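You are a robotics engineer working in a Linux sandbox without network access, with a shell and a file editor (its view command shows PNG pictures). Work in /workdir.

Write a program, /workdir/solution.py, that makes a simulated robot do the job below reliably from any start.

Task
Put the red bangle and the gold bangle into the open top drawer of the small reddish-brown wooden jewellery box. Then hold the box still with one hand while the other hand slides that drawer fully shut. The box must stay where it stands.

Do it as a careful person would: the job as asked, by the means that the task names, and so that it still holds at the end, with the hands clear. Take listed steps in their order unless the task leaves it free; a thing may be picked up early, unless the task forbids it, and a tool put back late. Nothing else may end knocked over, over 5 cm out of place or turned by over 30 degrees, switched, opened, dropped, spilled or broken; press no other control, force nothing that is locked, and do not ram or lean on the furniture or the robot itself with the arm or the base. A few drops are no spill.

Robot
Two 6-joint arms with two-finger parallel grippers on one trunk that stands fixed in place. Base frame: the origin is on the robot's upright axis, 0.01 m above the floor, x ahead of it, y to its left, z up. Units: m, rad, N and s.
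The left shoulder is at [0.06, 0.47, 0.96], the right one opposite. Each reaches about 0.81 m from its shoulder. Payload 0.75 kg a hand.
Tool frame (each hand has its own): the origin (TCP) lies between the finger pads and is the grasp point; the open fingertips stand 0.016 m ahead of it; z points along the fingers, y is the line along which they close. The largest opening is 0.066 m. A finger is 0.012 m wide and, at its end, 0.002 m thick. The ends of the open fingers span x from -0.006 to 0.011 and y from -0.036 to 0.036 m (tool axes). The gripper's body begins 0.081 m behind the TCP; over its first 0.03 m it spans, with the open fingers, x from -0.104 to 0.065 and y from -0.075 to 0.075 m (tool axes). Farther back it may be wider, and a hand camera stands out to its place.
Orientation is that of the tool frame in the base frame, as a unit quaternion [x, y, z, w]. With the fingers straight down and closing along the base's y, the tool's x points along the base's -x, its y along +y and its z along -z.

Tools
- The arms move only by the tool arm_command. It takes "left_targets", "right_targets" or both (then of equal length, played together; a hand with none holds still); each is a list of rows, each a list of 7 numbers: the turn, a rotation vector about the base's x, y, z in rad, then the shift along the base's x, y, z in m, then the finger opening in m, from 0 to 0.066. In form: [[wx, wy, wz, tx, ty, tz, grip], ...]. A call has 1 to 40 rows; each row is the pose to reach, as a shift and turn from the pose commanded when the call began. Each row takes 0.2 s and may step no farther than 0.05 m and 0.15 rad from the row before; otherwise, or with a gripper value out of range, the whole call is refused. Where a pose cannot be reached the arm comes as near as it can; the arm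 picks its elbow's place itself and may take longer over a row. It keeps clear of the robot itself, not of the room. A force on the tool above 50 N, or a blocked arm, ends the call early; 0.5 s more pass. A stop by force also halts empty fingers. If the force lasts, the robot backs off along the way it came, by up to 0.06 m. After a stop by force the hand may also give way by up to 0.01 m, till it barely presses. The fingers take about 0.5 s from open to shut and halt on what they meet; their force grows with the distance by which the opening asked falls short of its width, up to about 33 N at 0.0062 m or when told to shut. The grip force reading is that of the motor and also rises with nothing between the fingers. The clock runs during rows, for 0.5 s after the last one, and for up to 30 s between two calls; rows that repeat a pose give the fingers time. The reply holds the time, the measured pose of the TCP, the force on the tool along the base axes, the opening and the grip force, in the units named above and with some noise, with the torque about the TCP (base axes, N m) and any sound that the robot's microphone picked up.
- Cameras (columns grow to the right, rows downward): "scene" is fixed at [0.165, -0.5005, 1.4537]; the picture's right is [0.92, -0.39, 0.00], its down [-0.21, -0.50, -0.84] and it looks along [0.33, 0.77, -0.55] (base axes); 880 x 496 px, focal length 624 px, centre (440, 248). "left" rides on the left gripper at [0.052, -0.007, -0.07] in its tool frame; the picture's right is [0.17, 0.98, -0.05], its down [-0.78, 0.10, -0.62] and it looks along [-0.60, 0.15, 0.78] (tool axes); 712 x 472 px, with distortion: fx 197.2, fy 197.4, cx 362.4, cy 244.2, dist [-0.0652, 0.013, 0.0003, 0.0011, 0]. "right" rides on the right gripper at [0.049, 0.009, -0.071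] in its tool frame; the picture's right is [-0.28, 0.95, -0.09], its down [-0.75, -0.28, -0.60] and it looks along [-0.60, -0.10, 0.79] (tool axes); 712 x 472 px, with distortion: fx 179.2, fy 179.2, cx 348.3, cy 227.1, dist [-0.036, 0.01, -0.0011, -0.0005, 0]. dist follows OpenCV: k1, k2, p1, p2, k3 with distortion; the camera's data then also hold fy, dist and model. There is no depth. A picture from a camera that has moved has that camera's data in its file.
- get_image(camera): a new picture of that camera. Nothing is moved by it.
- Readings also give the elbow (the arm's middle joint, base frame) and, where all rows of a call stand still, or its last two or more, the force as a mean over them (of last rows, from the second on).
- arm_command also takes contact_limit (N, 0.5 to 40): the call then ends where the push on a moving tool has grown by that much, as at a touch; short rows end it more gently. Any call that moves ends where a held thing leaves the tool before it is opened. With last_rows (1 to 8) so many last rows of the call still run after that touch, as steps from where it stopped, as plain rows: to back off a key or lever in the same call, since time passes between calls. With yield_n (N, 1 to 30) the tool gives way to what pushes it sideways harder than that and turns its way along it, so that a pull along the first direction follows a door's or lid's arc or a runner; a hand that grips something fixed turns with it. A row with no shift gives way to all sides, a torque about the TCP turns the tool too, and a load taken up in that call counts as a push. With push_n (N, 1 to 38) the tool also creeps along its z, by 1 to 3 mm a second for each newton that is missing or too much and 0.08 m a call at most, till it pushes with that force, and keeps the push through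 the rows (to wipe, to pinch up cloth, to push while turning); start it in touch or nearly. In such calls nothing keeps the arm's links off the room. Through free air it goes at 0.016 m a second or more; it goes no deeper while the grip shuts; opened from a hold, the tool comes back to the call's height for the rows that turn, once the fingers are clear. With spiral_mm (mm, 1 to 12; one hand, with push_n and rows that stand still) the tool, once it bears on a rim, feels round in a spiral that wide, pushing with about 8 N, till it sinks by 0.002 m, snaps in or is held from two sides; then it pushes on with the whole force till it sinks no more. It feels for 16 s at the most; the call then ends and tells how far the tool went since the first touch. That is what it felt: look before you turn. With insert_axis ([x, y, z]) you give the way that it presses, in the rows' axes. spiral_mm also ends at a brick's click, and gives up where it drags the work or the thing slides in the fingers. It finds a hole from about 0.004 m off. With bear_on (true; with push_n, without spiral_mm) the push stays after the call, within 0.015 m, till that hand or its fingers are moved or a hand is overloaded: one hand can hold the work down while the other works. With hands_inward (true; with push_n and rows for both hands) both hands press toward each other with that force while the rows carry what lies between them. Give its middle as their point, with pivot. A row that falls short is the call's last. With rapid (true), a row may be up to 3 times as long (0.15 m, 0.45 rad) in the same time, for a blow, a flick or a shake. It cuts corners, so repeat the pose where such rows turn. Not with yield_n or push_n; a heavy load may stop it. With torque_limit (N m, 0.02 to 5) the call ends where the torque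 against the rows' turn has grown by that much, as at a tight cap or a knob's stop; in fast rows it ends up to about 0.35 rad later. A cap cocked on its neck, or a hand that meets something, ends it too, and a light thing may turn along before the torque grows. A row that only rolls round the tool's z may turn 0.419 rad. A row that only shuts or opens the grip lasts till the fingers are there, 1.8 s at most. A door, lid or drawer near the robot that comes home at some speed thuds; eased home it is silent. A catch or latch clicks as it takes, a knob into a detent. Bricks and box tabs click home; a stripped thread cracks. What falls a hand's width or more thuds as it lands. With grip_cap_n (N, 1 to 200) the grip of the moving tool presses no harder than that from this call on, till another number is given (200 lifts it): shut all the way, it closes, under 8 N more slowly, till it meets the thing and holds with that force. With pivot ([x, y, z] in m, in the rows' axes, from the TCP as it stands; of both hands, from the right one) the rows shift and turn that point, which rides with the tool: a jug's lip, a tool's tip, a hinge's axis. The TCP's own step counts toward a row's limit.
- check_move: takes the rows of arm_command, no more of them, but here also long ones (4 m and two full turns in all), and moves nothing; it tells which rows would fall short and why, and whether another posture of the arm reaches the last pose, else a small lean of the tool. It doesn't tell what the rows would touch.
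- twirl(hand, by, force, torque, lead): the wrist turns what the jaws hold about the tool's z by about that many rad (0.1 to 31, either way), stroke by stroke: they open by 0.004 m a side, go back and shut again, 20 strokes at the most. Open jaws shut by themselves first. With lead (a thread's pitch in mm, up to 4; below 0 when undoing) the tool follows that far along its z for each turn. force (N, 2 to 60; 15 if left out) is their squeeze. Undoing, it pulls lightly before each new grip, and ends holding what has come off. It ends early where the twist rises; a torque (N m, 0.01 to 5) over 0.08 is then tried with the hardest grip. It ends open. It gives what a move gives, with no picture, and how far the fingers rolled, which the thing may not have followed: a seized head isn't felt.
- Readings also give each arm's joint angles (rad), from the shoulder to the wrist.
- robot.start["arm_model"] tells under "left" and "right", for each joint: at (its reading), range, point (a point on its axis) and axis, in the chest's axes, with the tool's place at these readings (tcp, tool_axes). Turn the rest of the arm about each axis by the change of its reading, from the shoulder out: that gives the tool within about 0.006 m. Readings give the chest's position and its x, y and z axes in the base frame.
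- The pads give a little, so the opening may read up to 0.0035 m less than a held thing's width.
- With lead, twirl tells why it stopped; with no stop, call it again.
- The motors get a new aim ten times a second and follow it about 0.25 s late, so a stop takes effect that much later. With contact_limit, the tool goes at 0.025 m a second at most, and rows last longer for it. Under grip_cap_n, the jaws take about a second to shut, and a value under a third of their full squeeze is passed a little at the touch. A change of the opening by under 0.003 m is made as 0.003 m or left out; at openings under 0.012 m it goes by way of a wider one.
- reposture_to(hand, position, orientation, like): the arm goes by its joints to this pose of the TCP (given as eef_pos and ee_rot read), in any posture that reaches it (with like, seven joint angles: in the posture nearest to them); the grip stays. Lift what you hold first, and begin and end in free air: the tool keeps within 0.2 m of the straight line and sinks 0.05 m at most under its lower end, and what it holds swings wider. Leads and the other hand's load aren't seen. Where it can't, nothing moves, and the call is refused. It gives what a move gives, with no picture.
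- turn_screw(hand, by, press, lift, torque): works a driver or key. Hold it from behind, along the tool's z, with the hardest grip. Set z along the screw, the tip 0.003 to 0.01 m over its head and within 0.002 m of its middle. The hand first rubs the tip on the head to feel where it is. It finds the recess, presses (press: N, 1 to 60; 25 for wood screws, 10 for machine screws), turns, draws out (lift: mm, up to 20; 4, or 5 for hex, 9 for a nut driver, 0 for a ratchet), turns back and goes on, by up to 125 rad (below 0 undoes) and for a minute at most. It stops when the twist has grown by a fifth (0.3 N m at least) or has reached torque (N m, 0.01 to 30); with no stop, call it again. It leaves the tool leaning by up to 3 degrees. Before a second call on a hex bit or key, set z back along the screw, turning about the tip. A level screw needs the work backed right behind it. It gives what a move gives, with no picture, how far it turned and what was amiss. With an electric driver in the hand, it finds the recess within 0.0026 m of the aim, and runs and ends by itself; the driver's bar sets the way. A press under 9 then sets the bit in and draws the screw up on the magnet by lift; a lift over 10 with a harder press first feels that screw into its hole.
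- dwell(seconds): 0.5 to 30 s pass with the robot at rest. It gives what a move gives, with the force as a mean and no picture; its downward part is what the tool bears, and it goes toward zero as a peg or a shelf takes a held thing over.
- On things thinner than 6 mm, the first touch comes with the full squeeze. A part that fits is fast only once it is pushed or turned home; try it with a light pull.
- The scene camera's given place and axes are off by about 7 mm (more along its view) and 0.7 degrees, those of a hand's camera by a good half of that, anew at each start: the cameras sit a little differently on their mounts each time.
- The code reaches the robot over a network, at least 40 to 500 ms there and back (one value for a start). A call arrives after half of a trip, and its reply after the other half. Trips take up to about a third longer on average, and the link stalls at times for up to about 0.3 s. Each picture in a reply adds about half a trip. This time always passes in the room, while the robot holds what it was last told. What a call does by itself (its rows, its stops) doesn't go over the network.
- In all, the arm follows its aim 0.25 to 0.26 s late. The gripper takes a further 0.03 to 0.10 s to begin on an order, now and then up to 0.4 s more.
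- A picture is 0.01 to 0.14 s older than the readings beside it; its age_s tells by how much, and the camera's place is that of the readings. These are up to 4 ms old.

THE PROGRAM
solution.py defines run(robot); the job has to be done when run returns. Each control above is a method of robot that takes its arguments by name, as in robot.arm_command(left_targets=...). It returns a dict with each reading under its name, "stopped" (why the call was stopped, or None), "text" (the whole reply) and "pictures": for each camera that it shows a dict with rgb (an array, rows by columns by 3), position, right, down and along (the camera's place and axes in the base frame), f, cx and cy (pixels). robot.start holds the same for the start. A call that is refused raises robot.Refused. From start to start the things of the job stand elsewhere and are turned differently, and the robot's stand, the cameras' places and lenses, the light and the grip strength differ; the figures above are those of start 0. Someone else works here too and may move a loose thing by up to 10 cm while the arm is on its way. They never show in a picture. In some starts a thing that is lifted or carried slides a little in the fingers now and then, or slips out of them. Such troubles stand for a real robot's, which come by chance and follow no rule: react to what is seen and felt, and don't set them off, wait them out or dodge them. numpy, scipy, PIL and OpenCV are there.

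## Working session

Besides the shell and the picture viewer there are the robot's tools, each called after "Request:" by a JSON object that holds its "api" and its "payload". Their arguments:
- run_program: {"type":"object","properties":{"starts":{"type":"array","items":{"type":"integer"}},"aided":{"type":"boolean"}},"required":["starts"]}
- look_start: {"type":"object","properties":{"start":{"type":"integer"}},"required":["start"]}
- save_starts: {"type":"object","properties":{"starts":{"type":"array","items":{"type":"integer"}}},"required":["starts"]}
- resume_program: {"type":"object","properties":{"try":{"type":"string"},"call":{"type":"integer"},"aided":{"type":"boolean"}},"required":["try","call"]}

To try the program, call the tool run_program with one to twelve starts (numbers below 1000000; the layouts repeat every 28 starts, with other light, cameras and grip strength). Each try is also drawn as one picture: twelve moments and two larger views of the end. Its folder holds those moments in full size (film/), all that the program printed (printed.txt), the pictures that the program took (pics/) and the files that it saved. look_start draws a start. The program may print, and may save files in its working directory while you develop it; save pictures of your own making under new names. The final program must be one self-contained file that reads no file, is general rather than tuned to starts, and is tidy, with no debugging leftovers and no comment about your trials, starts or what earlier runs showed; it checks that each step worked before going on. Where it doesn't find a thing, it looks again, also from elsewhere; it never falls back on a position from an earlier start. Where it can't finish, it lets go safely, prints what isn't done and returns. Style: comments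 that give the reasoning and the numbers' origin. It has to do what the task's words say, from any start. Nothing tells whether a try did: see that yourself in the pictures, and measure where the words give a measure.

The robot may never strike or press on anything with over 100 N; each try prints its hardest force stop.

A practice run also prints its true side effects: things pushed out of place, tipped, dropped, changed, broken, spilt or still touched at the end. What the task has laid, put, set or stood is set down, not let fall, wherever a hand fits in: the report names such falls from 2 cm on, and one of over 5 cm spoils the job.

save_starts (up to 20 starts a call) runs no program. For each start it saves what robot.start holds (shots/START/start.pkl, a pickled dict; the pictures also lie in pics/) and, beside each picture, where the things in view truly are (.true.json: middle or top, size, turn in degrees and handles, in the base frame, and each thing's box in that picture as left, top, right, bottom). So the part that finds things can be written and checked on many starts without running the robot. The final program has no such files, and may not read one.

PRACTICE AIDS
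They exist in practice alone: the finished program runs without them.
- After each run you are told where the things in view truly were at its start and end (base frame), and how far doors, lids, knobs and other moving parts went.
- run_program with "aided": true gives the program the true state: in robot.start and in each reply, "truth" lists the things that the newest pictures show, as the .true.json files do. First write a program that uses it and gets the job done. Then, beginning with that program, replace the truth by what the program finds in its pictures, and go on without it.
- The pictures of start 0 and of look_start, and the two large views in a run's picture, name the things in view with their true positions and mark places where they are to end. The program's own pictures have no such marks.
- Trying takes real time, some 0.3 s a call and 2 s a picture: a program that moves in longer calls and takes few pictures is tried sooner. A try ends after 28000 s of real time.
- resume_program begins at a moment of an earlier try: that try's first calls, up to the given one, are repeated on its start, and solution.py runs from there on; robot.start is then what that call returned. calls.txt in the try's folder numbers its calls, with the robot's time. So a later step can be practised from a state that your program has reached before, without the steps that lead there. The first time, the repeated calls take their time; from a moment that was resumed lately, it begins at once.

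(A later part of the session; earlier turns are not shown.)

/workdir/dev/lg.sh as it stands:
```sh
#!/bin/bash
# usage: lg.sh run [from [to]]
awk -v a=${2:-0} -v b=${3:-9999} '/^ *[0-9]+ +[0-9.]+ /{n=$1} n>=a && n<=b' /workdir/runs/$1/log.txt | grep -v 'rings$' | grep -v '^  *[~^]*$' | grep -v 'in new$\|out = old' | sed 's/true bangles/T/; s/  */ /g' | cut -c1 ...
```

Request:
{"api": "run_program", "payload": {"starts": [28,31,47,54,32,33,34,35,36,37,38,40], "aided": true}}

```text
start 28: the program ran to its end; ended at 58 s after 28 calls; force stops 0; side effects: the hand isn't clear of bangle; picture: runs/015_start28/film.png
truly, at the start (base frame, m): bangle middle [0.465, 0.284, 0.759], turned 166.0 degrees; jewels drawer4 top [0.517, 0.094, 0.902], turned -33.0 degrees; bangle middle [0.591, -0.025, 0.759], turned 76.0 degrees; jewelry chest middle [0.572, 0.179, 0.851], turned -33.0 degrees; jewelry chest top drawer middle [0.508, 0.08, 0.909], slid to 0.0977 (shut 0.0, open 0.098); finger ring middle [0.448, 0.09, 0.905], turned -33.0 degrees; finger ring middle [0.488, 0.065, 0.905], turned -34.0 degrees; finger ring middle [0.531, 0.044, 0.905], turned -30.0 degrees; jewelry chest third drawer middle [0.561, 0.162, 0.867], slid to 0.0 (shut 0.0, open 0.098); jewelry chest second drawer middle [0.561, 0.162, 0.824], slid to 0.0 (shut 0.0, open 0.098)
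truly, at the end (base frame, m): bangle middle [0.466, 0.287, 0.759], turned 166.0 degrees; jewels drawer4 top [0.517, 0.094, 0.902], turned -33.0 degrees; bangle middle [0.591, -0.025, 0.759], turned 76.0 degrees; jewelry chest middle [0.572, 0.179, 0.851], turned -33.0 degrees; jewelry chest top drawer middle [0.508, 0.08, 0.909], slid to 0.0977 (shut 0.0, open 0.098); jewelry chest bottom drawer middle [0.561, 0.162, 0.782], slid to 0.0 (shut 0.0, open 0.098); alarm clock middle [0.569, 0.348, 0.828], turned -10.0 degrees; jewelry chest second drawer middle [0.561, 0.162, 0.824], slid to 0.0 (shut 0.0, open 0.098); jewelry chest third drawer middle [0.561, 0.162, 0.867], slid to 0.0 (shut 0.0, open 0.098); bureau top left drawer middle [0.484, 0.194, 0.591], slid to 0.0 (shut 0.0, open 0.316); finger ring middle [0.448, 0.09, 0.905], turned -33.0 degrees; finger ring middle [0.488, 0.065, 0.905], turned -34.0 degrees; finger ring middle [0.531, 0.044, 0.905], turned -30.0 degrees; television plug middle [0.834, 0.285, 0.899], turned -40.0 degrees; bureau middle left drawer middle [0.484, 0.194, 0.364], slid to 0.0 (shut 0.0, open 0.316); television cord middle [0.859, 0.15, 0.789]
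truly, parts that move: jewelry chest top drawer slides from 0 (shut) to 98 (open) mm: 97.7 at the start, 97.7 to 97.7 on the way, 97.7 at the end; jewelry chest third drawer slides from 0 (shut) to 98 (open) mm: 0 at the start, 0 to 0 on the way, 0 at the end; jewelry chest second drawer slides from 0 (shut) to 98 (open) mm: 0 at the start, 0 to 0 on the way, 0 at the end; jewelry chest bottom drawer slides from 0 (shut) to 98 (open) mm: 0 at the start, 0 to 0 on the way, 0 at the end; bureau top left drawer slides from 0 (shut) to 316 (open) mm: 0 at the start, 0 to 0 on the way, 0 at the end; bureau middle left drawer slides from 0 (shut) to 316 (open) mm: 0 at the start, 0 to 0 on the way, 0 at the end

start 31: the program ran to its end; ended at 57 s after 32 calls; force stops 0; side effects: bangle is still touched; picture: runs/015_start31/film.png
truly, at the start (base frame, m): bangle middle [0.365, 0.13, 0.754], turned 144.0 degrees; jewels drawer4 top [0.519, -0.024, 0.895], turned -45.0 degrees; bangle middle [0.529, -0.086, 0.754], turned 133.0 degrees; jewelry chest middle [0.588, 0.044, 0.845], turned -45.0 degrees; jewelry chest top drawer middle [0.507, -0.036, 0.902], slid to 0.0945 (shut 0.0, open 0.097); finger ring middle [0.451, -0.013, 0.898], turned -45.0 degrees; finger ring middle [0.484, -0.046, 0.898], turned -46.0 degrees; finger ring middle [0.521, -0.076, 0.898], turned -42.0 degrees; jewelry chest third drawer middle [0.574, 0.03, 0.86], slid to 0.0 (shut 0.0, open 0.097); jewelry chest second drawer middle [0.574, 0.03, 0.818], slid to 0.0 (shut 0.0, open 0.097); alarm clock middle [0.557, 0.248, 0.822], turned -99.0 degrees
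truly, at the end (base frame, m): bangle middle [0.365, 0.13, 0.754], turned 144.0 degrees; jewels drawer4 top [0.519, -0.024, 0.895], turned -45.0 degrees; bangle middle [0.529, -0.086, 0.754], turned 133.0 degrees; jewelry chest middle [0.588, 0.044, 0.845], turned -45.0 degrees; jewelry chest top drawer middle [0.507, -0.036, 0.902], slid to 0.0945 (shut 0.0, open 0.097); finger ring middle [0.451, -0.013, 0.898], turned -45.0 degrees; bureau top left drawer middle [0.475, 0.109, 0.588], slid to 0.0 (shut 0.0, open 0.312); alarm clock middle [0.557, 0.248, 0.822], turned -99.0 degrees; jewelry chest bottom drawer middle [0.574, 0.03, 0.776], slid to 0.0 (shut 0.0, open 0.097); jewelry chest second drawer middle [0.574, 0.03, 0.818], slid to 0.0 (shut 0.0, open 0.097); finger ring middle [0.484, -0.046, 0.898], turned -46.0 degrees; jewelry chest third drawer middle [0.574, 0.03, 0.86], slid to 0.0 (shut 0.0, open 0.097); finger ring middle [0.521, -0.076, 0.898], turned -42.0 degrees; bureau middle left drawer middle [0.475, 0.109, 0.364], slid to 0.0 (shut 0.0, open 0.312)
truly, parts that move: jewelry chest top drawer slides from 0 (shut) to 97 (open) mm: 94.5 at the start, 94.5 to 94.5 on the way, 94.5 at the end; jewelry chest third drawer slides from 0 (shut) to 97 (open) mm: 0 at the start, 0 to 0 on the way, 0 at the end; jewelry chest second drawer slides from 0 (shut) to 97 (open) mm: 0 at the start, 0 to 0 on the way, 0 at the end; jewelry chest bottom drawer slides from 0 (shut) to 97 (open) mm: 0 at the start, 0 to 0 on the way, 0 at the end; bureau top left drawer slides from 0 (shut) to 312 (open) mm: 0 at the start, 0 to 0 on the way, 0 at the end; bureau middle left drawer slides from 0 (shut) to 312 (open) mm: 0 at the start, 0 to 0 on the way, 0 at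 the end

start 47: the program ran to its end; ended at 68 s after 29 calls; force stops 0; side effects: bangle is still touched; picture: runs/015_start47/film.png
truly, at the start (base frame, m): bangle middle [0.472, -0.15, 0.748], turned 55.0 degrees; jewels drawer4 top [0.426, -0.294, 0.887], turned -93.0 degrees; bangle middle [0.448, -0.478, 0.748], turned 116.0 degrees; jewelry chest middle [0.521, -0.299, 0.837], turned -93.0 degrees; jewelry chest top drawer middle [0.409, -0.293, 0.894], slid to 0.093 (shut 0.0, open 0.095); finger ring middle [0.39, -0.331, 0.89], turned -90.0 degrees; finger ring middle [0.387, -0.284, 0.89], turned -94.0 degrees; finger ring middle [0.388, -0.238, 0.89], turned -93.0 degrees; jewelry chest second drawer middle [0.502, -0.298, 0.811], slid to 0.0 (shut 0.0, open 0.095); jewelry chest bottom drawer middle [0.502, -0.298, 0.77], slid to 0.0 (shut 0.0, open 0.095)
truly, at the end (base frame, m): bangle middle [0.472, -0.149, 0.748], turned 55.0 degrees; jewels drawer4 top [0.426, -0.294, 0.887], turned -93.0 degrees; bangle middle [0.448, -0.478, 0.748], turned 116.0 degrees; jewelry chest middle [0.521, -0.299, 0.837], turned -93.0 degrees; jewelry chest top drawer middle [0.409, -0.293, 0.894], slid to 0.093 (shut 0.0, open 0.095); jewelry chest bottom drawer middle [0.502, -0.298, 0.77], slid to 0.0 (shut 0.0, open 0.095); jewelry chest second drawer middle [0.502, -0.298, 0.811], slid to 0.0 (shut 0.0, open 0.095); jewelry chest third drawer middle [0.502, -0.298, 0.852], slid to 0.0 (shut 0.0, open 0.095); bureau top left drawer middle [0.474, -0.222, 0.584], slid to 0.0 (shut 0.0, open 0.307); alarm clock middle [0.697, -0.148, 0.815], turned -59.0 degrees; television plug middle [0.78, -0.395, 0.884], turned -84.0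 degrees; bureau middle left drawer middle [0.474, -0.222, 0.364], slid to 0.0 (shut 0.0, open 0.307); television cord middle [0.706, -0.506, 0.777]
truly, parts that move: jewelry chest top drawer slides from 0 (shut) to 95 (open) mm: 93 at the start, 93 to 93 on the way, 93 at the end; jewelry chest second drawer slides from 0 (shut) to 95 (open) mm: 0 at the start, 0 to 0 on the way, 0 at the end; jewelry chest bottom drawer slides from 0 (shut) to 95 (open) mm: 0 at the start, 0 to 0 on the way, 0 at the end; bureau top left drawer slides from 0 (shut) to 307 (open) mm: 0 at the start, 0 to 0 on the way, 0 at the end; jewelry chest third drawer slides from 0 (shut) to 95 (open) mm: 0 at the start, 0 to 0 on the way, 0 at the end; bureau middle left drawer slides from 0 (shut) to 307 (open) mm: 0 at the start, 0 to 0 on the way, 0 at the end

start 54: the program ran to its end; ended at 56 s after 27 calls; force stops 0; side effects: none; picture: runs/015_start54/film.png
truly, at the start (base frame, m): bangle middle [0.414, 0.205, 0.759], turned -67.0 degrees; jewels drawer4 top [0.49, -0.038, 0.898], turned -42.0 degrees; bangle middle [0.544, -0.154, 0.759], turned -168.0 degrees; jewelry chest middle [0.555, 0.033, 0.848], turned -42.0 degrees; jewelry chest top drawer middle [0.479, -0.051, 0.905], slid to 0.0934 (shut 0.0, open 0.095); finger ring middle [0.457, -0.062, 0.901], turned -43.0 degrees; finger ring middle [0.495, -0.089, 0.901], turned -39.0 degrees; jewelry chest third drawer middle [0.542, 0.018, 0.863], slid to 0.0 (shut 0.0, open 0.095); jewelry chest second drawer middle [0.542, 0.018, 0.822], slid to 0.0 (shut 0.0, open 0.095); alarm clock middle [0.517, 0.277, 0.826], turned -94.0 degrees; jewelry chest bottom drawer middle [0.542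, 0.018, 0.78], slid to 0.0 (shut 0.0, open 0.095)
truly, at the end (base frame, m): bangle middle [0.414, 0.205, 0.759], turned -67.0 degrees; jewels drawer4 top [0.49, -0.038, 0.898], turned -42.0 degrees; bangle middle [0.544, -0.154, 0.759], turned -168.0 degrees; jewelry chest middle [0.555, 0.033, 0.848], turned -42.0 degrees; jewelry chest top drawer middle [0.479, -0.051, 0.905], slid to 0.0934 (shut 0.0, open 0.095); alarm clock middle [0.517, 0.277, 0.826], turned -94.0 degrees; jewelry chest bottom drawer middle [0.542, 0.018, 0.78], slid to 0.0 (shut 0.0, open 0.095); jewelry chest second drawer middle [0.542, 0.018, 0.822], slid to 0.0 (shut 0.0, open 0.095); bureau top left drawer middle [0.48, 0.06, 0.594], slid to 0.0 (shut 0.0, open 0.309); jewelry chest third drawer middle [0.542, 0.018, 0.863], slid to 0.0 (shut 0.0, open 0.095); finger ring middle [0.495, -0.089, 0.901], turned -39.0 degrees; bureau middle left drawer middle [0.48, 0.06, 0.373], slid to 0.0 (shut 0.0, open 0.309); television plug middle [0.83, 0.107, 0.895], turned -47.0 degrees
truly, parts that move: jewelry chest top drawer slides from 0 (shut) to 95 (open) mm: 93.4 at the start, 93.4 to 93.4 on the way, 93.4 at the end; jewelry chest third drawer slides from 0 (shut) to 95 (open) mm: 0 at the start, 0 to 0 on the way, 0 at the end; jewelry chest second drawer slides from 0 (shut) to 95 (open) mm: 0 at the start, 0 to 0 on the way, 0 at the end; jewelry chest bottom drawer slides from 0 (shut) to 95 (open) mm: 0 at the start, 0 to 0 on the way, 0 at the end; bureau top left drawer slides from 0 (shut) to 309 (open) mm: 0 at the start, 0 to 0 on the way, 0 at the end; bureau middle left drawer slides from 0 (shut) to 309 (open) mm: 0 at the start, 0 to 0 on the way, 0 at the end

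start 32: the program ran to its end; ended at 60 s after 29 calls; force stops 0; side effects: none; picture: runs/015_start32/film.png
truly, at the start (base frame, m): bangle middle [0.553, 0.245, 0.835], turned -146.0 degrees; jewels drawer4 top [0.519, 0.018, 0.991], turned -86.0 degrees; bangle middle [0.513, -0.188, 0.835], turned 121.0 degrees; jewelry chest middle [0.626, 0.025, 0.935], turned -86.0 degrees; jewelry chest top drawer middle [0.5, 0.017, 0.998], slid to 0.1039 (shut 0.0, open 0.106); television middle [0.708, -0.599, 1.081], turned -88.0 degrees
truly, at the end (base frame, m): bangle middle [0.553, 0.245, 0.835], turned -146.0 degrees; jewels drawer4 top [0.519, 0.018, 0.991], turned -86.0 degrees; bangle middle [0.513, -0.188, 0.835], turned 121.0 degrees; jewelry chest middle [0.626, 0.025, 0.935], turned -86.0 degrees; jewelry chest top drawer middle [0.5, 0.017, 0.998], slid to 0.1039 (shut 0.0, open 0.106); jewelry chest bottom drawer middle [0.604, 0.024, 0.859], slid to 0.0 (shut 0.0, open 0.106); jewelry chest second drawer middle [0.604, 0.024, 0.906], slid to 0.0 (shut 0.0, open 0.106); jewelry chest third drawer middle [0.604, 0.024, 0.952], slid to 0.0 (shut 0.0, open 0.106); bureau top left drawer middle [0.572, 0.093, 0.652], slid to 0.0 (shut 0.0, open 0.344); alarm clock middle [0.791, 0.225, 0.91], turned -44.0 degrees
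truly, parts that move: jewelry chest top drawer slides from 0 (shut) to 106 (open) mm: 103.9 at the start, 103.9 to 103.9 on the way, 103.9 at the end; jewelry chest third drawer slides from 0 (shut) to 106 (open) mm: 0 at the start, 0 to 0 on the way, 0 at the end; jewelry chest second drawer slides from 0 (shut) to 106 (open) mm: 0 at the start, 0 to 0 on the way, 0 at the end; jewelry chest bottom drawer slides from 0 (shut) to 106 (open) mm: 0 at the start, 0 to 0 on the way, 0 at the end; bureau top left drawer slides from 0 (shut) to 344 (open) mm: 0 at the start, 0 to 0 on the way, 0 at the end

start 33: the program ran to its end; ended at 57 s after 29 calls; force stops 0; side effects: none; picture: runs/015_start33/film.png
truly, at the start (base frame, m): bangle middle [0.325, 0.112, 0.829], turned 76.0 degrees; jewels drawer4 top [0.543, -0.081, 0.983], turned -43.0 degrees; bangle middle [0.606, -0.238, 0.829], turned 110.0 degrees; jewelry chest middle [0.617, -0.003, 0.928], turned -43.0 degrees; jewelry chest top drawer middle [0.53, -0.095, 0.99], slid to 0.1046 (shut 0.0, open 0.105); finger ring middle [0.547, -0.137, 0.986], turned -40.0 degrees
truly, at the end (base frame, m): bangle middle [0.325, 0.112, 0.829], turned 76.0 degrees; jewels drawer4 top [0.543, -0.081, 0.983], turned -43.0 degrees; bangle middle [0.606, -0.238, 0.829], turned 110.0 degrees; jewelry chest middle [0.617, -0.003, 0.928], turned -43.0 degrees; jewelry chest top drawer middle [0.53, -0.095, 0.99], slid to 0.1046 (shut 0.0, open 0.105); bureau top left drawer middle [0.515, 0.026, 0.649], slid to 0.0 (shut 0.0, open 0.339); finger ring middle [0.547, -0.137, 0.986], turned -40.0 degrees; alarm clock middle [0.643, 0.237, 0.903], turned -30.0 degrees
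truly, parts that move: jewelry chest top drawer slides from 0 (shut) to 105 (open) mm: 104.6 at the start, 104.6 to 104.6 on the way, 104.6 at the end; jewelry chest second drawer slides from 0 (shut) to 105 (open) mm: 0 at the start, 0 to 0 on the way, 0 at the end; jewelry chest bottom drawer slides from 0 (shut) to 105 (open) mm: 0 at the start, 0 to 0 on the way, 0 at the end; bureau top left drawer slides from 0 (shut) to 339 (open) mm: 0 at the start, 0 to 0 on the way, 0 at the end; jewelry chest third drawer slides from 0 (shut) to 105 (open) mm: 0 at the start, 0 to 0 on the way, 0 at the end

start 34: the program ran to its end; ended at 54 s after 31 calls; force stops 0; side effects: none; picture: runs/015_start34/film.png
truly, at the start (base frame, m): bangle middle [0.285, 0.143, 0.778], turned 173.0 degrees; jewels drawer4 top [0.471, -0.117, 0.923], turned -38.0 degrees; bangle middle [0.629, -0.207, 0.778], turned 93.0 degrees; jewelry chest middle [0.533, -0.038, 0.871], turned -38.0 degrees; jewelry chest top drawer middle [0.46, -0.131, 0.93], slid to 0.0974 (shut 0.0, open 0.1); finger ring middle [0.4, -0.115, 0.926], turned -38.0 degrees; finger ring middle [0.438, -0.144, 0.926], turned -39.0 degrees; finger ring middle [0.48, -0.17, 0.926], turned -35.0 degrees; jewelry chest third drawer middle [0.52, -0.054, 0.887], slid to 0.0 (shut 0.0, open 0.1); jewelry chest second drawer middle [0.52, -0.054, 0.844], slid to 0.0 (shut 0.0, open 0.1); jewelry chest bottom drawer middle [0.52, -0.054, 0.8], slid to 0.0 (shut 0.0, open 0.1)
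truly, at the end (base frame, m): bangle middle [0.285, 0.143, 0.778], turned 173.0 degrees; jewels drawer4 top [0.471, -0.117, 0.923], turned -38.0 degrees; bangle middle [0.629, -0.207, 0.778], turned 93.0 degrees; jewelry chest middle [0.533, -0.038, 0.871], turned -38.0 degrees; jewelry chest top drawer middle [0.46, -0.131, 0.93], slid to 0.0974 (shut 0.0, open 0.1); bureau top left drawer middle [0.479, 0.085, 0.606], slid to 0.0 (shut 0.0, open 0.322); finger ring middle [0.4, -0.115, 0.926], turned -38.0 degrees; alarm clock middle [0.542, 0.24, 0.848], turned -87.0 degrees; jewelry chest bottom drawer middle [0.52, -0.054, 0.8], slid to 0.0 (shut 0.0, open 0.1); jewelry chest second drawer middle [0.52, -0.054, 0.844], slid to 0.0 (shut 0.0, open 0.1); jewelry chest third drawer middle [0.52, -0.054, 0.887], slid to 0.0 (shut 0.0, open 0.1); finger ring middle [0.438, -0.144, 0.926], turned -39.0 degrees; finger ring middle [0.48, -0.17, 0.926], turned -35.0 degrees
truly, parts that move: jewelry chest top drawer slides from 0 (shut) to 100 (open) mm: 97.4 at the start, 97.4 to 97.4 on the way, 97.4 at the end; jewelry chest third drawer slides from 0 (shut) to 100 (open) mm: 0 at the start, 0 to 0 on the way, 0 at the end; jewelry chest second drawer slides from 0 (shut) to 100 (open) mm: 0 at the start, 0 to 0 on the way, 0 at the end; jewelry chest bottom drawer slides from 0 (shut) to 100 (open) mm: 0 at the start, 0 to 0 on the way, 0 at the end; bureau top left drawer slides from 0 (shut) to 322 (open) mm: 0 at the start, 0 to 0 on the way, 0 at the end

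start 35: the program ran to its end; ended at 52 s after 32 calls; force stops 0; side effects: the hand isn't clear of bangle; picture: runs/015_start35/film.png
truly, at the start (base frame, m): bangle middle [0.354, 0.121, 0.748], turned -89.0 degrees; jewels drawer4 top [0.546, -0.057, 0.888], turned 1.0 degrees; bangle middle [0.592, -0.198, 0.748], turned 11.0 degrees; jewelry chest middle [0.544, 0.037, 0.838], turned 1.0 degrees; jewelry chest top drawer middle [0.546, -0.074, 0.895], slid to 0.0916 (shut 0.0, open 0.096); finger ring middle [0.492, -0.099, 0.891], turned 1.0 degrees; finger ring middle [0.538, -0.097, 0.891], turned 0.0 degrees; finger ring middle [0.585, -0.091, 0.891], turned 4.0 degrees; jewelry chest third drawer middle [0.545, 0.017, 0.853], slid to 0.0 (shut 0.0, open 0.096); jewelry chest second drawer middle [0.545, 0.017, 0.812], slid to 0.0 (shut 0.0, open 0.096); alarm clock middle [0.537, 0.187, 0.816], turned -84.0 degrees; jewelry chest bottom drawer middle [0.545, 0.017, 0.77], slid to 0.0 (shut 0.0, open 0.096)
truly, at the end (base frame, m): bangle middle [0.36, 0.121, 0.748], turned -89.0 degrees; jewels drawer4 top [0.546, -0.057, 0.888], turned 1.0 degrees; bangle middle [0.592, -0.198, 0.748], turned 11.0 degrees; jewelry chest middle [0.544, 0.037, 0.838], turned 1.0 degrees; jewelry chest top drawer middle [0.546, -0.074, 0.895], slid to 0.0916 (shut 0.0, open 0.096); alarm clock middle [0.537, 0.187, 0.816], turned -84.0 degrees; jewelry chest bottom drawer middle [0.545, 0.017, 0.77], slid to 0.0 (shut 0.0, open 0.096); jewelry chest second drawer middle [0.545, 0.017, 0.812], slid to 0.0 (shut 0.0, open 0.096); bureau top left drawer middle [0.483, 0.05, 0.583], slid to 0.0 (shut 0.0, open 0.31); jewelry chest third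 drawer middle [0.545, 0.017, 0.853], slid to 0.0 (shut 0.0, open 0.096); finger ring middle [0.492, -0.099, 0.891], turned 1.0 degrees; finger ring middle [0.538, -0.097, 0.891], turned 0.0 degrees; finger ring middle [0.585, -0.091, 0.891], turned 4.0 degrees; bureau middle left drawer middle [0.483, 0.05, 0.361], slid to 0.0 (shut 0.0, open 0.31)
truly, parts that move: jewelry chest top drawer slides from 0 (shut) to 96 (open) mm: 91.6 at the start, 91.6 to 91.6 on the way, 91.6 at the end; jewelry chest third drawer slides from 0 (shut) to 96 (open) mm: 0 at the start, 0 to 0 on the way, 0 at the end; jewelry chest second drawer slides from 0 (shut) to 96 (open) mm: 0 at the start, 0 to 0 on the way, 0 at the end; jewelry chest bottom drawer slides from 0 (shut) to 96 (open) mm: 0 at the start, 0 to 0 on the way, 0 at the end; bureau top left drawer slides from 0 (shut) to 310 (open) mm: 0 at the start, 0 to 0 on the way, 0 at the end; bureau middle left drawer slides from 0 (shut) to 310 (open) mm: 0 at the start, 0 to 0 on the way, 0 at the end

start 36: the program ran to its end; ended at 43 s after 27 calls; force stops 0; side effects: none; picture: runs/015_start36/film.png
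truly, at the start (base frame, m): bangle middle [0.369, 0.156, 0.777], turned 64.0 degrees; jewels drawer4 top [0.548, 0.013, 0.922], turned -46.0 degrees; bangle middle [0.667, -0.157, 0.777], turned 10.0 degrees; jewelry chest middle [0.62, 0.083, 0.871], turned -46.0 degrees; jewelry chest top drawer middle [0.536, 0.001, 0.929], slid to 0.0969 (shut 0.0, open 0.099); finger ring middle [0.479, 0.024, 0.925], turned -45.0 degrees; finger ring middle [0.512, -0.009, 0.925], turned -47.0 degrees; finger ring middle [0.55, -0.04, 0.925], turned -43.0 degrees; jewelry chest third drawer middle [0.605, 0.069, 0.886], slid to 0.0 (shut 0.0, open 0.099)
truly, at the end (base frame, m): bangle middle [0.369, 0.156, 0.777], turned 64.0 degrees; jewels drawer4 top [0.548, 0.013, 0.922], turned -46.0 degrees; bangle middle [0.667, -0.157, 0.777], turned 10.0 degrees; jewelry chest middle [0.62, 0.083, 0.871], turned -46.0 degrees; jewelry chest top drawer middle [0.536, 0.001, 0.929], slid to 0.0969 (shut 0.0, open 0.099); finger ring middle [0.479, 0.024, 0.925], turned -45.0 degrees; bureau top left drawer middle [0.514, 0.114, 0.607], slid to 0.0 (shut 0.0, open 0.32); alarm clock middle [0.551, 0.323, 0.847], turned -39.0 degrees; finger ring middle [0.512, -0.009, 0.925], turned -47.0 degrees; jewelry chest bottom drawer middle [0.605, 0.069, 0.8], slid to 0.0 (shut 0.0, open 0.099); jewelry chest second drawer middle [0.605, 0.069, 0.843], slid to 0.0 (shut 0.0, open 0.099); jewelry chest third drawer middle [0.605, 0.069, 0.886], slid to 0.0 (shut 0.0, open 0.099); finger ring middle [0.55, -0.04, 0.925], turned -43.0 degrees
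truly, parts that move: jewelry chest top drawer slides from 0 (shut) to 99 (open) mm: 96.9 at the start, 96.9 to 96.9 on the way, 96.9 at the end; jewelry chest third drawer slides from 0 (shut) to 99 (open) mm: 0 at the start, 0 to 0 on the way, 0 at the end; jewelry chest second drawer slides from 0 (shut) to 99 (open) mm: 0 at the start, 0 to 0 on the way, 0 at the end; jewelry chest bottom drawer slides from 0 (shut) to 99 (open) mm: 0 at the start, 0 to 0 on the way, 0 at the end; bureau top left drawer slides from 0 (shut) to 320 (open) mm: 0 at the start, 0 to 0 on the way, 0 at the end

start 37: the program ran to its end; ended at 48 s after 26 calls; force stops 0; side effects: none; picture: runs/015_start37/film.png
truly, at the start (base frame, m): bangle middle [0.33, 0.165, 0.778], turned -9.0 degrees; jewels drawer4 top [0.518, 0.018, 0.923], turned -41.0 degrees; bangle middle [0.596, -0.126, 0.778], turned -65.0 degrees; jewelry chest middle [0.583, 0.093, 0.871], turned -41.0 degrees; jewelry chest top drawer middle [0.506, 0.004, 0.93], slid to 0.0971 (shut 0.0, open 0.099); finger ring middle [0.447, 0.022, 0.926], turned -40.0 degrees; finger ring middle [0.484, -0.008, 0.926], turned -42.0 degrees; finger ring middle [0.525, -0.035, 0.926], turned -38.0 degrees; jewelry chest third drawer middle [0.57, 0.078, 0.887], slid to 0.0 (shut 0.0, open 0.099); jewelry chest second drawer middle [0.57, 0.078, 0.844], slid to 0.0 (shut 0.0, open 0.099); alarm clock middle [0.552, 0.324, 0.848], turned -59.0 degrees; jewelry chest bottom drawer middle [0.57, 0.078, 0.801], slid to 0.0 (shut 0.0, open 0.099)
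truly, at the end (base frame, m): bangle middle [0.33, 0.165, 0.778], turned -9.0 degrees; jewels drawer4 top [0.518, 0.018, 0.923], turned -41.0 degrees; bangle middle [0.596, -0.126, 0.778], turned -65.0 degrees; jewelry chest middle [0.583, 0.093, 0.871], turned -41.0 degrees; jewelry chest top drawer middle [0.506, 0.004, 0.93], slid to 0.0971 (shut 0.0, open 0.099); finger ring middle [0.447, 0.022, 0.926], turned -40.0 degrees; jewelry chest bottom drawer middle [0.57, 0.078, 0.801], slid to 0.0 (shut 0.0, open 0.099); jewelry chest second drawer middle [0.57, 0.078, 0.844], slid to 0.0 (shut 0.0, open 0.099); bureau top left drawer middle [0.493, 0.103, 0.607], slid to 0.0 (shut 0.0, open 0.321); finger ring middle [0.484, -0.008, 0.926], turned -42.0 degrees; jewelry chest third drawer middle [0.57, 0.078, 0.887], slid to 0.0 (shut 0.0, open 0.099); alarm clock middle [0.552, 0.324, 0.848], turned -59.0 degrees; finger ring middle [0.525, -0.035, 0.926], turned -38.0 degrees; bureau middle left drawer middle [0.493, 0.103, 0.377], slid to 0.0 (shut 0.0, open 0.321)
truly, parts that move: jewelry chest top drawer slides from 0 (shut) to 99 (open) mm: 97.1 at the start, 97.1 to 97.1 on the way, 97.1 at the end; jewelry chest third drawer slides from 0 (shut) to 99 (open) mm: 0 at the start, 0 to 0 on the way, 0 at the end; jewelry chest second drawer slides from 0 (shut) to 99 (open) mm: 0 at the start, 0 to 0 on the way, 0 at the end; jewelry chest bottom drawer slides from 0 (shut) to 99 (open) mm: 0 at the start, 0 to 0 on the way, 0 at the end; bureau top left drawer slides from 0 (shut) to 321 (open) mm: 0 at the start, 0 to 0 on the way, 0 at the end; bureau middle left drawer slides from 0 (shut) to 321 (open) mm: 0 at the start, 0 to 0 on the way, 0 at the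 end

start 38: the program ran to its end; ended at 59 s after 28 calls; force stops 0; side effects: none; picture: runs/015_start38/film.png
truly, at the start (base frame, m): bangle middle [0.351, 0.156, 0.777], turned -33.0 degrees; jewels drawer4 top [0.461, -0.077, 0.92], turned -43.0 degrees; bangle middle [0.622, -0.2, 0.777], turned -7.0 degrees; jewelry chest middle [0.53, -0.002, 0.869], turned -43.0 degrees; jewelry chest top drawer middle [0.449, -0.09, 0.927], slid to 0.0983 (shut 0.0, open 0.098); finger ring middle [0.392, -0.07, 0.923], turned -42.0 degrees; finger ring middle [0.427, -0.101, 0.923], turned -44.0 degrees; finger ring middle [0.466, -0.129, 0.923], turned -40.0 degrees; jewelry chest third drawer middle [0.516, -0.017, 0.885], slid to 0.0 (shut 0.0, open 0.098); jewelry chest second drawer middle [0.516, -0.017, 0.842], slid to 0.0 (shut 0.0, open 0.098); jewelry chest bottom drawer middle [0.516, -0.017, 0.799], slid to 0.0 (shut 0.0, open 0.098)
truly, at the end (base frame, m): bangle middle [0.351, 0.156, 0.777], turned -33.0 degrees; jewels drawer4 top [0.461, -0.077, 0.92], turned -43.0 degrees; bangle middle [0.622, -0.2, 0.777], turned -7.0 degrees; jewelry chest middle [0.53, -0.002, 0.869], turned -43.0 degrees; jewelry chest top drawer middle [0.449, -0.09, 0.927], slid to 0.0983 (shut 0.0, open 0.098); jewelry chest bottom drawer middle [0.516, -0.017, 0.799], slid to 0.0 (shut 0.0, open 0.098); jewelry chest second drawer middle [0.516, -0.017, 0.842], slid to 0.0 (shut 0.0, open 0.098); jewelry chest third drawer middle [0.516, -0.017, 0.885], slid to 0.0 (shut 0.0, open 0.098); bureau top left drawer middle [0.501, 0.076, 0.607], slid to 0.0 (shut 0.0, open 0.318); alarm clock middle [0.584, 0.276, 0.846], turned -44.0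 degrees; finger ring middle [0.427, -0.101, 0.923], turned -44.0 degrees; finger ring middle [0.466, -0.129, 0.923], turned -40.0 degrees; bureau middle left drawer middle [0.501, 0.076, 0.38], slid to 0.0 (shut 0.0, open 0.318)
truly, parts that move: jewelry chest top drawer slides from 0 (shut) to 98 (open) mm: 98.3 at the start, 98.3 to 98.3 on the way, 98.3 at the end; jewelry chest third drawer slides from 0 (shut) to 98 (open) mm: 0 at the start, 0 to 0 on the way, 0 at the end; jewelry chest second drawer slides from 0 (shut) to 98 (open) mm: 0 at the start, 0 to 0 on the way, 0 at the end; jewelry chest bottom drawer slides from 0 (shut) to 98 (open) mm: 0 at the start, 0 to 0 on the way, 0 at the end; bureau top left drawer slides from 0 (shut) to 318 (open) mm: 0 at the start, 0 to 0 on the way, 0 at the end; bureau middle left drawer slides from 0 (shut) to 318 (open) mm: 0 at the start, 0 to 0 on the way, 0 at the end

start 40: the program ran to its end; ended at 52 s after 29 calls; force stops 0; side effects: none; picture: runs/015_start40/film.png
truly, at the start (base frame, m): bangle middle [0.355, 0.182, 0.858], turned -86.0 degrees; jewels drawer4 top [0.463, -0.038, 1.016], turned -43.0 degrees; bangle middle [0.651, -0.154, 0.858], turned -106.0 degrees; jewelry chest middle [0.537, 0.042, 0.959], turned -43.0 degrees; jewelry chest top drawer middle [0.45, -0.052, 1.023], slid to 0.1057 (shut 0.0, open 0.108); alarm clock middle [0.622, 0.332, 0.934], turned -57.0 degrees
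truly, at the end (base frame, m): bangle middle [0.355, 0.182, 0.858], turned -86.0 degrees; jewels drawer4 top [0.463, -0.038, 1.016], turned -43.0 degrees; bangle middle [0.651, -0.154, 0.858], turned -106.0 degrees; jewelry chest middle [0.537, 0.042, 0.959], turned -43.0 degrees; jewelry chest top drawer middle [0.45, -0.052, 1.023], slid to 0.1057 (shut 0.0, open 0.108); jewelry chest bottom drawer middle [0.522, 0.025, 0.882], slid to 0.0 (shut 0.0, open 0.108); jewelry chest second drawer middle [0.522, 0.025, 0.929], slid to 0.0 (shut 0.0, open 0.108); jewelry chest third drawer middle [0.522, 0.025, 0.976], slid to 0.0 (shut 0.0, open 0.108); bureau top left drawer middle [0.516, 0.127, 0.672], slid to 0.0 (shut 0.0, open 0.349); alarm clock middle [0.622, 0.332, 0.934], turned -57.0 degrees; finger ring middle [0.469, -0.096, 1.019], turned -40.0 degrees
truly, parts that move: jewelry chest top drawer slides from 0 (shut) to 108 (open) mm: 105.7 at the start, 105.7 to 105.7 on the way, 105.7 at the end; jewelry chest third drawer slides from 0 (shut) to 108 (open) mm: 0 at the start, 0 to 0 on the way, 0 at the end; jewelry chest second drawer slides from 0 (shut) to 108 (open) mm: 0 at the start, 0 to 0 on the way, 0 at the end; jewelry chest bottom drawer slides from 0 (shut) to 108 (open) mm: 0 at the start, 0 to 0 on the way, 0 at the end; bureau top left drawer slides from 0 (shut) to 349 (open) mm: 0 at the start, 0 to 0 on the way, 0 at the end
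```

```bash
cd /workdir && dev/lg.sh 015_start28 | tail -20; grep -n "set_grip" dev/hooks.py
```

```text
 21 50.9 glide left [-0 0 -1] F [1 -3 4]
 21 50.9 == pinch red
 26 55.7 feel left exp 10.1 went 8.4 3.2/0.0/5 5.7/0.0/4 8.3/0.0/10 7.8/2.7/17 8.4/4.4/22 
 28 58.2 PRINT Traceback (most recent call last):
 File "solution.py", line 1965, in run
 try: _run(_Spy(robot))
 File "solution.py", line 1862, in run
 step()
 File "solution.py", line 1848, in go_on
 self.stow(colour)
 File "solution.py", line 1760, in stow
 self.pinch(colour, grasp)
 File "solution.py", line 1676, in pinch
 self.sink_and_close(arm, level, NEARLY_SHUT)
 File "solution.py", line 1669, in sink_and_close
 arm.set_grip(opening, press)
 if after: after(out, *a, **k)
TypeError: <lambda>() takes 3 positional arguments but 4 were given

 28 58.2 real 90 cpu 10
66:_wrap(Arm, 'set_grip', lambda o, a, g, **k: _say('  grip', a.hand, g, a.opening, a.readings[a.hand + '_finger_force']))
```

```bash
cd /workdir && cat dev/hooks.py; cat dev/build.sh; wc -l parts/*
```

```text
# ======== development instrumentation (not part of the final program)
import pickle as _pk, time as _time, traceback as _tb, copy as _copy, functools as _ft
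_LOG = []; _TXT = []; _S = {'n': 0, 't': 0, 'truth': {}, 'depth': 0}
def _say(*a): _TXT.append('%3d %5.1f ' % (_S['n'], _S['t']) + ' '.join(str(x) for x in a))
def _f(v, k=1000, d=0): return '[' + ' '.join(('%.' + str(d) + 'f') % (x * k) for x in np.ravel(v)) + ']'
def _truebox():
    T = _S['truth']
    if 'jewelry chest' not in T or 'jewelry chest top drawer' not in T: return None
    b, d = T['jewelry chest'], T['jewelry chest top drawer']
    k = sum(b['size']) / (.197 + .146 + .191)
    if 'yaw0' not in _S:
        h = np.array(d['handles'][0]) - b['centre']; _S['yaw0'] = (np.arctan2(h[0], -h[1]) - np.radians(b['yaw'])) / 2
    return np.array([*b['centre'][:2], b['foot_top_z'][0], np.radians(b['yaw']) + _S['yaw0'], k, d['now'] / k])
def _note(r):
    for t in r.get('truth') or []: _S['truth'][t['name']] = t
    if r.get('truth'): _S['bangles'] = [t for t in r['truth'] if t['name'] == 'bangle']
class _Spy:
    def __init__(s, r): s._r = r; s.start = r.start; s.Refused = r.Refused; _note(r.start); _LOG.append((0, 'start', {}, s._strip(r.start)))
    def _strip(s, r):
        r = dict(r); r['pictures'] = {k: {a: b for a, b in p.items() if a != 'rgb'} for k, p in r.get('pictures', {}).items()}; return r
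    def __getattr__(s, name):
        def call(**k):
            _S['n'] += 1
            try: r = getattr(s._r, name)(**k)
            except s.Refused as e: _say('REFUSED', name, e); raise
            _S['t'] = r.get('time', _S['t']); _note(r); _LOG.append((_S['n'], name, k, s._strip(r)))
            odd = [x for x in r if not x.startswith(('left_', 'right_', 'chest')) and 'allow a turn' not in x and not x.startswith('stop') and x not in ('stopped', 'text', 'time', 'pictures', 'truth')]
            if r.get('stopped') or odd and name != 'get_image': _say('!!', name, r.get('stopped'), {x: r[x] for x in odd})
            return r
        return call
def _wrap(cls, name, after=None, before=None):
    old = getattr(cls, name)
    @_ft.wraps(old)
    def new(*a, **k):
        n0 = _S['n']
        if before: before(*a, **k)
        out = old(*a, **k)
        _S['calls'] = _S['n'] - n0
        if after: after(out, *a, **k)
        return out
    setattr(cls, name, new)
def _force(a): return _f(a.readings[a.hand + '_wrist_force'], 1)
_fit = fit_box
def fit_box(*a):
    _S['fit'] = _fit(*a); return _S['fit']
_among = rings_among
def rings_among(view, box, *a):
    out = _among(view, box, *a)
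    _say('   rings', *['%s %.2f/%.2f' % (_f(box.local(r.centre)), s, c) for r, s, c in out if s > .4]); return out
def _mb(out, w, view):
    tb = _truebox(); f = _S['fit']
    _say('view', view.name, 'ok' if view.shows_box else 'NO', '%.2f' % f[2], f[3], 'boxerr', _f((w.state[0] - (0 if tb is None else tb)) * [1e3, 1e3, 1e3, 57.3, 100, 1e3], 1, 1),
         'cam', _f(view.error * ([57.3] * 3 + [1e3] * 3), 1, 1), 'true bangles', *[_f(w.box.local(np.array(t['centre']))) + 't%d' % t['tilt'] for t in _S.get('bangles', [])])
    _LOG.append((_S['n'], 'view', {'name': view.name}, dict(state=w.state.copy(), error=view.error, fit=f, ok=view.shows_box, pivot=view.pivot, cam=(view.position, view.axes), frame=view.frame, mask=cv2.imencode('.png', view.robot_mask)[1], tb=tb, bangles=_S.get('bangles'), joints={h: a.joints for h, a in w.arms.items()}, opening={h: a.opening for h, a in w.arms.items()})))
_wrap(World, 'measure_box', _mb)
_wrap(World, 'touched', None, lambda w, a, p, h: _say('touched gap %.1f' % (1e3 * (p[2] - w.box.world(h * UP)[2]))))
def _fo(out, a, path, *r, **k):
    _LOG.append((_S['n'], 'follow', {'hand': a.hand, **k}, dict(aim=path[-1], first=path[0], joints=a.joints, command=a.command, side=a.side.copy(), bias=a.bias.copy())))
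    _S.setdefault('errs', []).append(_f(a.pose()[0] - a.pose(path[-1])[0]) + (_force(a) if k.get('touching') else ''))
def _errs(): return ''.join(_S.pop('errs', []))
_wrap(Arm, 'follow', _fo)
_wrap(Arm, 'glide', lambda o, a, p, *r, **k: _say('  glide', a.hand, _errs(), 'F', _force(a)))
_wrap(Arm, 'touch_down', lambda o, a, e, *r, **k: _say('  feel', a.hand, 'exp %.1f' % (e * 1e3), 'went', o and '%.1f' % (o * 1e3), _errs()))
_wrap(Arm, 'set_grip', lambda o, a, g, **k: _say('  grip', a.hand, g, a.opening, a.readings[a.hand + '_finger_force']))
_wrap(Job, 'travel', lambda o, j, a, *r, **k: _say('  travel', a.hand, _errs(), 'q', _f(a.joints, 1, 2), 'bias', _f(a.bias), 'open', a.opening))
def _sh0(j, g, **k): _S['held0'] = g.held
def _sh(o, j, g, **k):
    a = g.arm; p, R = a.pose(); b = j.world.box; held = _S['held0']; o = g.held
    _say('held', _f(held.centre, d=1), '->', _f(o.centre, d=1), 'tilt %.0f' % np.degrees(np.arccos(np.clip(o.axes[:, 2] @ held.axes[:, 2], -1, 1))), 'at', _f(b.local(p + R @ o.centre)), 'score %.2f/%.2f' % _S['ref'][1:], 'open', a.opening)
    _LOG.append((_S['n'], 'held', {}, dict(centre=p + R @ o.centre, axes=R @ o.axes, prior=(p + R @ held.centre, R @ held.axes), pose=(p, R))))
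_creep = Arm.creep
def _cr(a, way, depths):
    for x in _creep(a, way, depths):
        _S['errs'].pop(); _S['errs'].append('%.1f/%.1f/%.0f ' % (x[0] * 1e3, x[1] * 1e3, x[2])); yield x
Arm.creep = _cr
_ph = Job.push_home
def _push(a, way, stroke):
    _ph(a, way, stroke); _say('  push', a.hand, '%.1f' % (stroke * 1e3), _errs())
Job.push_home = staticmethod(_push)
_wrap(Arm, 'back_out', lambda o, a, **k: _S['calls'] and _say('  back', a.hand, _errs(), 'open', a.opening))
_wrap(Job, 'approach', None, lambda j, c, g: _say('plan', c, g.arm.hand, 'cost %.1f' % g.cost, 'up', _f(g.held.axes[:, 2], 1, 2), 'out', _f(g.way_out)))
_wrap(Job, 'lay_down', None, lambda j, path, axes: _say('lay', 'tilt %.0f' % np.degrees(np.arccos(-axes[2, 2])), 'tip %.0f' % np.degrees(np.arccos(min(1, (axes @ j.grasp.held.axes)[2, 2]))), _f(j.world.box.local(path[-1] + axes @ j.grasp.held.centre))))
_ff = fit_fingers
def fit_fingers(*a):
    out = _ff(*a); _say('   fingers', _f(out[0][3:], d=1), '%.2f' % out[1]); return out
_ref = refine_ring
def refine_ring(*a, **k):
    _S['ref'] = _ref(*a, **k); return _S['ref']
_wrap(Job, 'see_held', _sh, _sh0)
for _n in ('find_box', 'pinch', 'put_in', 'put_on_table', 'shut_drawer', 'clear_hands'):
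    _wrap(Job, _n, None, (lambda n: lambda j, *a, **k: _say('==', n, *[x for x in a if isinstance(x, str)]))(_n))
_print = print
def print(*a): _say('PRINT', *a)
_run = run
def run(robot):
    t0, c0 = _time.time(), _time.process_time()
    try: _run(_Spy(robot))
    except Exception: print(_tb.format_exc()[-900:])
    _say('real %.0f cpu %.0f' % (_time.time() - t0, _time.process_time() - c0))
    open('log.txt', 'w').write('\n'.join(_TXT) + '\n'); _pk.dump(_LOG, open('log.pkl', 'wb'))
#!/bin/bash
cd /workdir
if [ "$1" = final ]; then cat parts/p*.py > solution.py; else cat parts/p*.py dev/hooks.py > solution.py; fi
python -B -c "import solution" && wc -l solution.py
  105 parts/p1_base.py
  191 parts/p2_model.py
  263 parts/p3_vision.py
   69 parts/p4_rings.py
  227 parts/p5_arm.py
  264 parts/p6_world.py
  425 parts/p7_plan.py
  322 parts/p8_task.py
 1866 total
```

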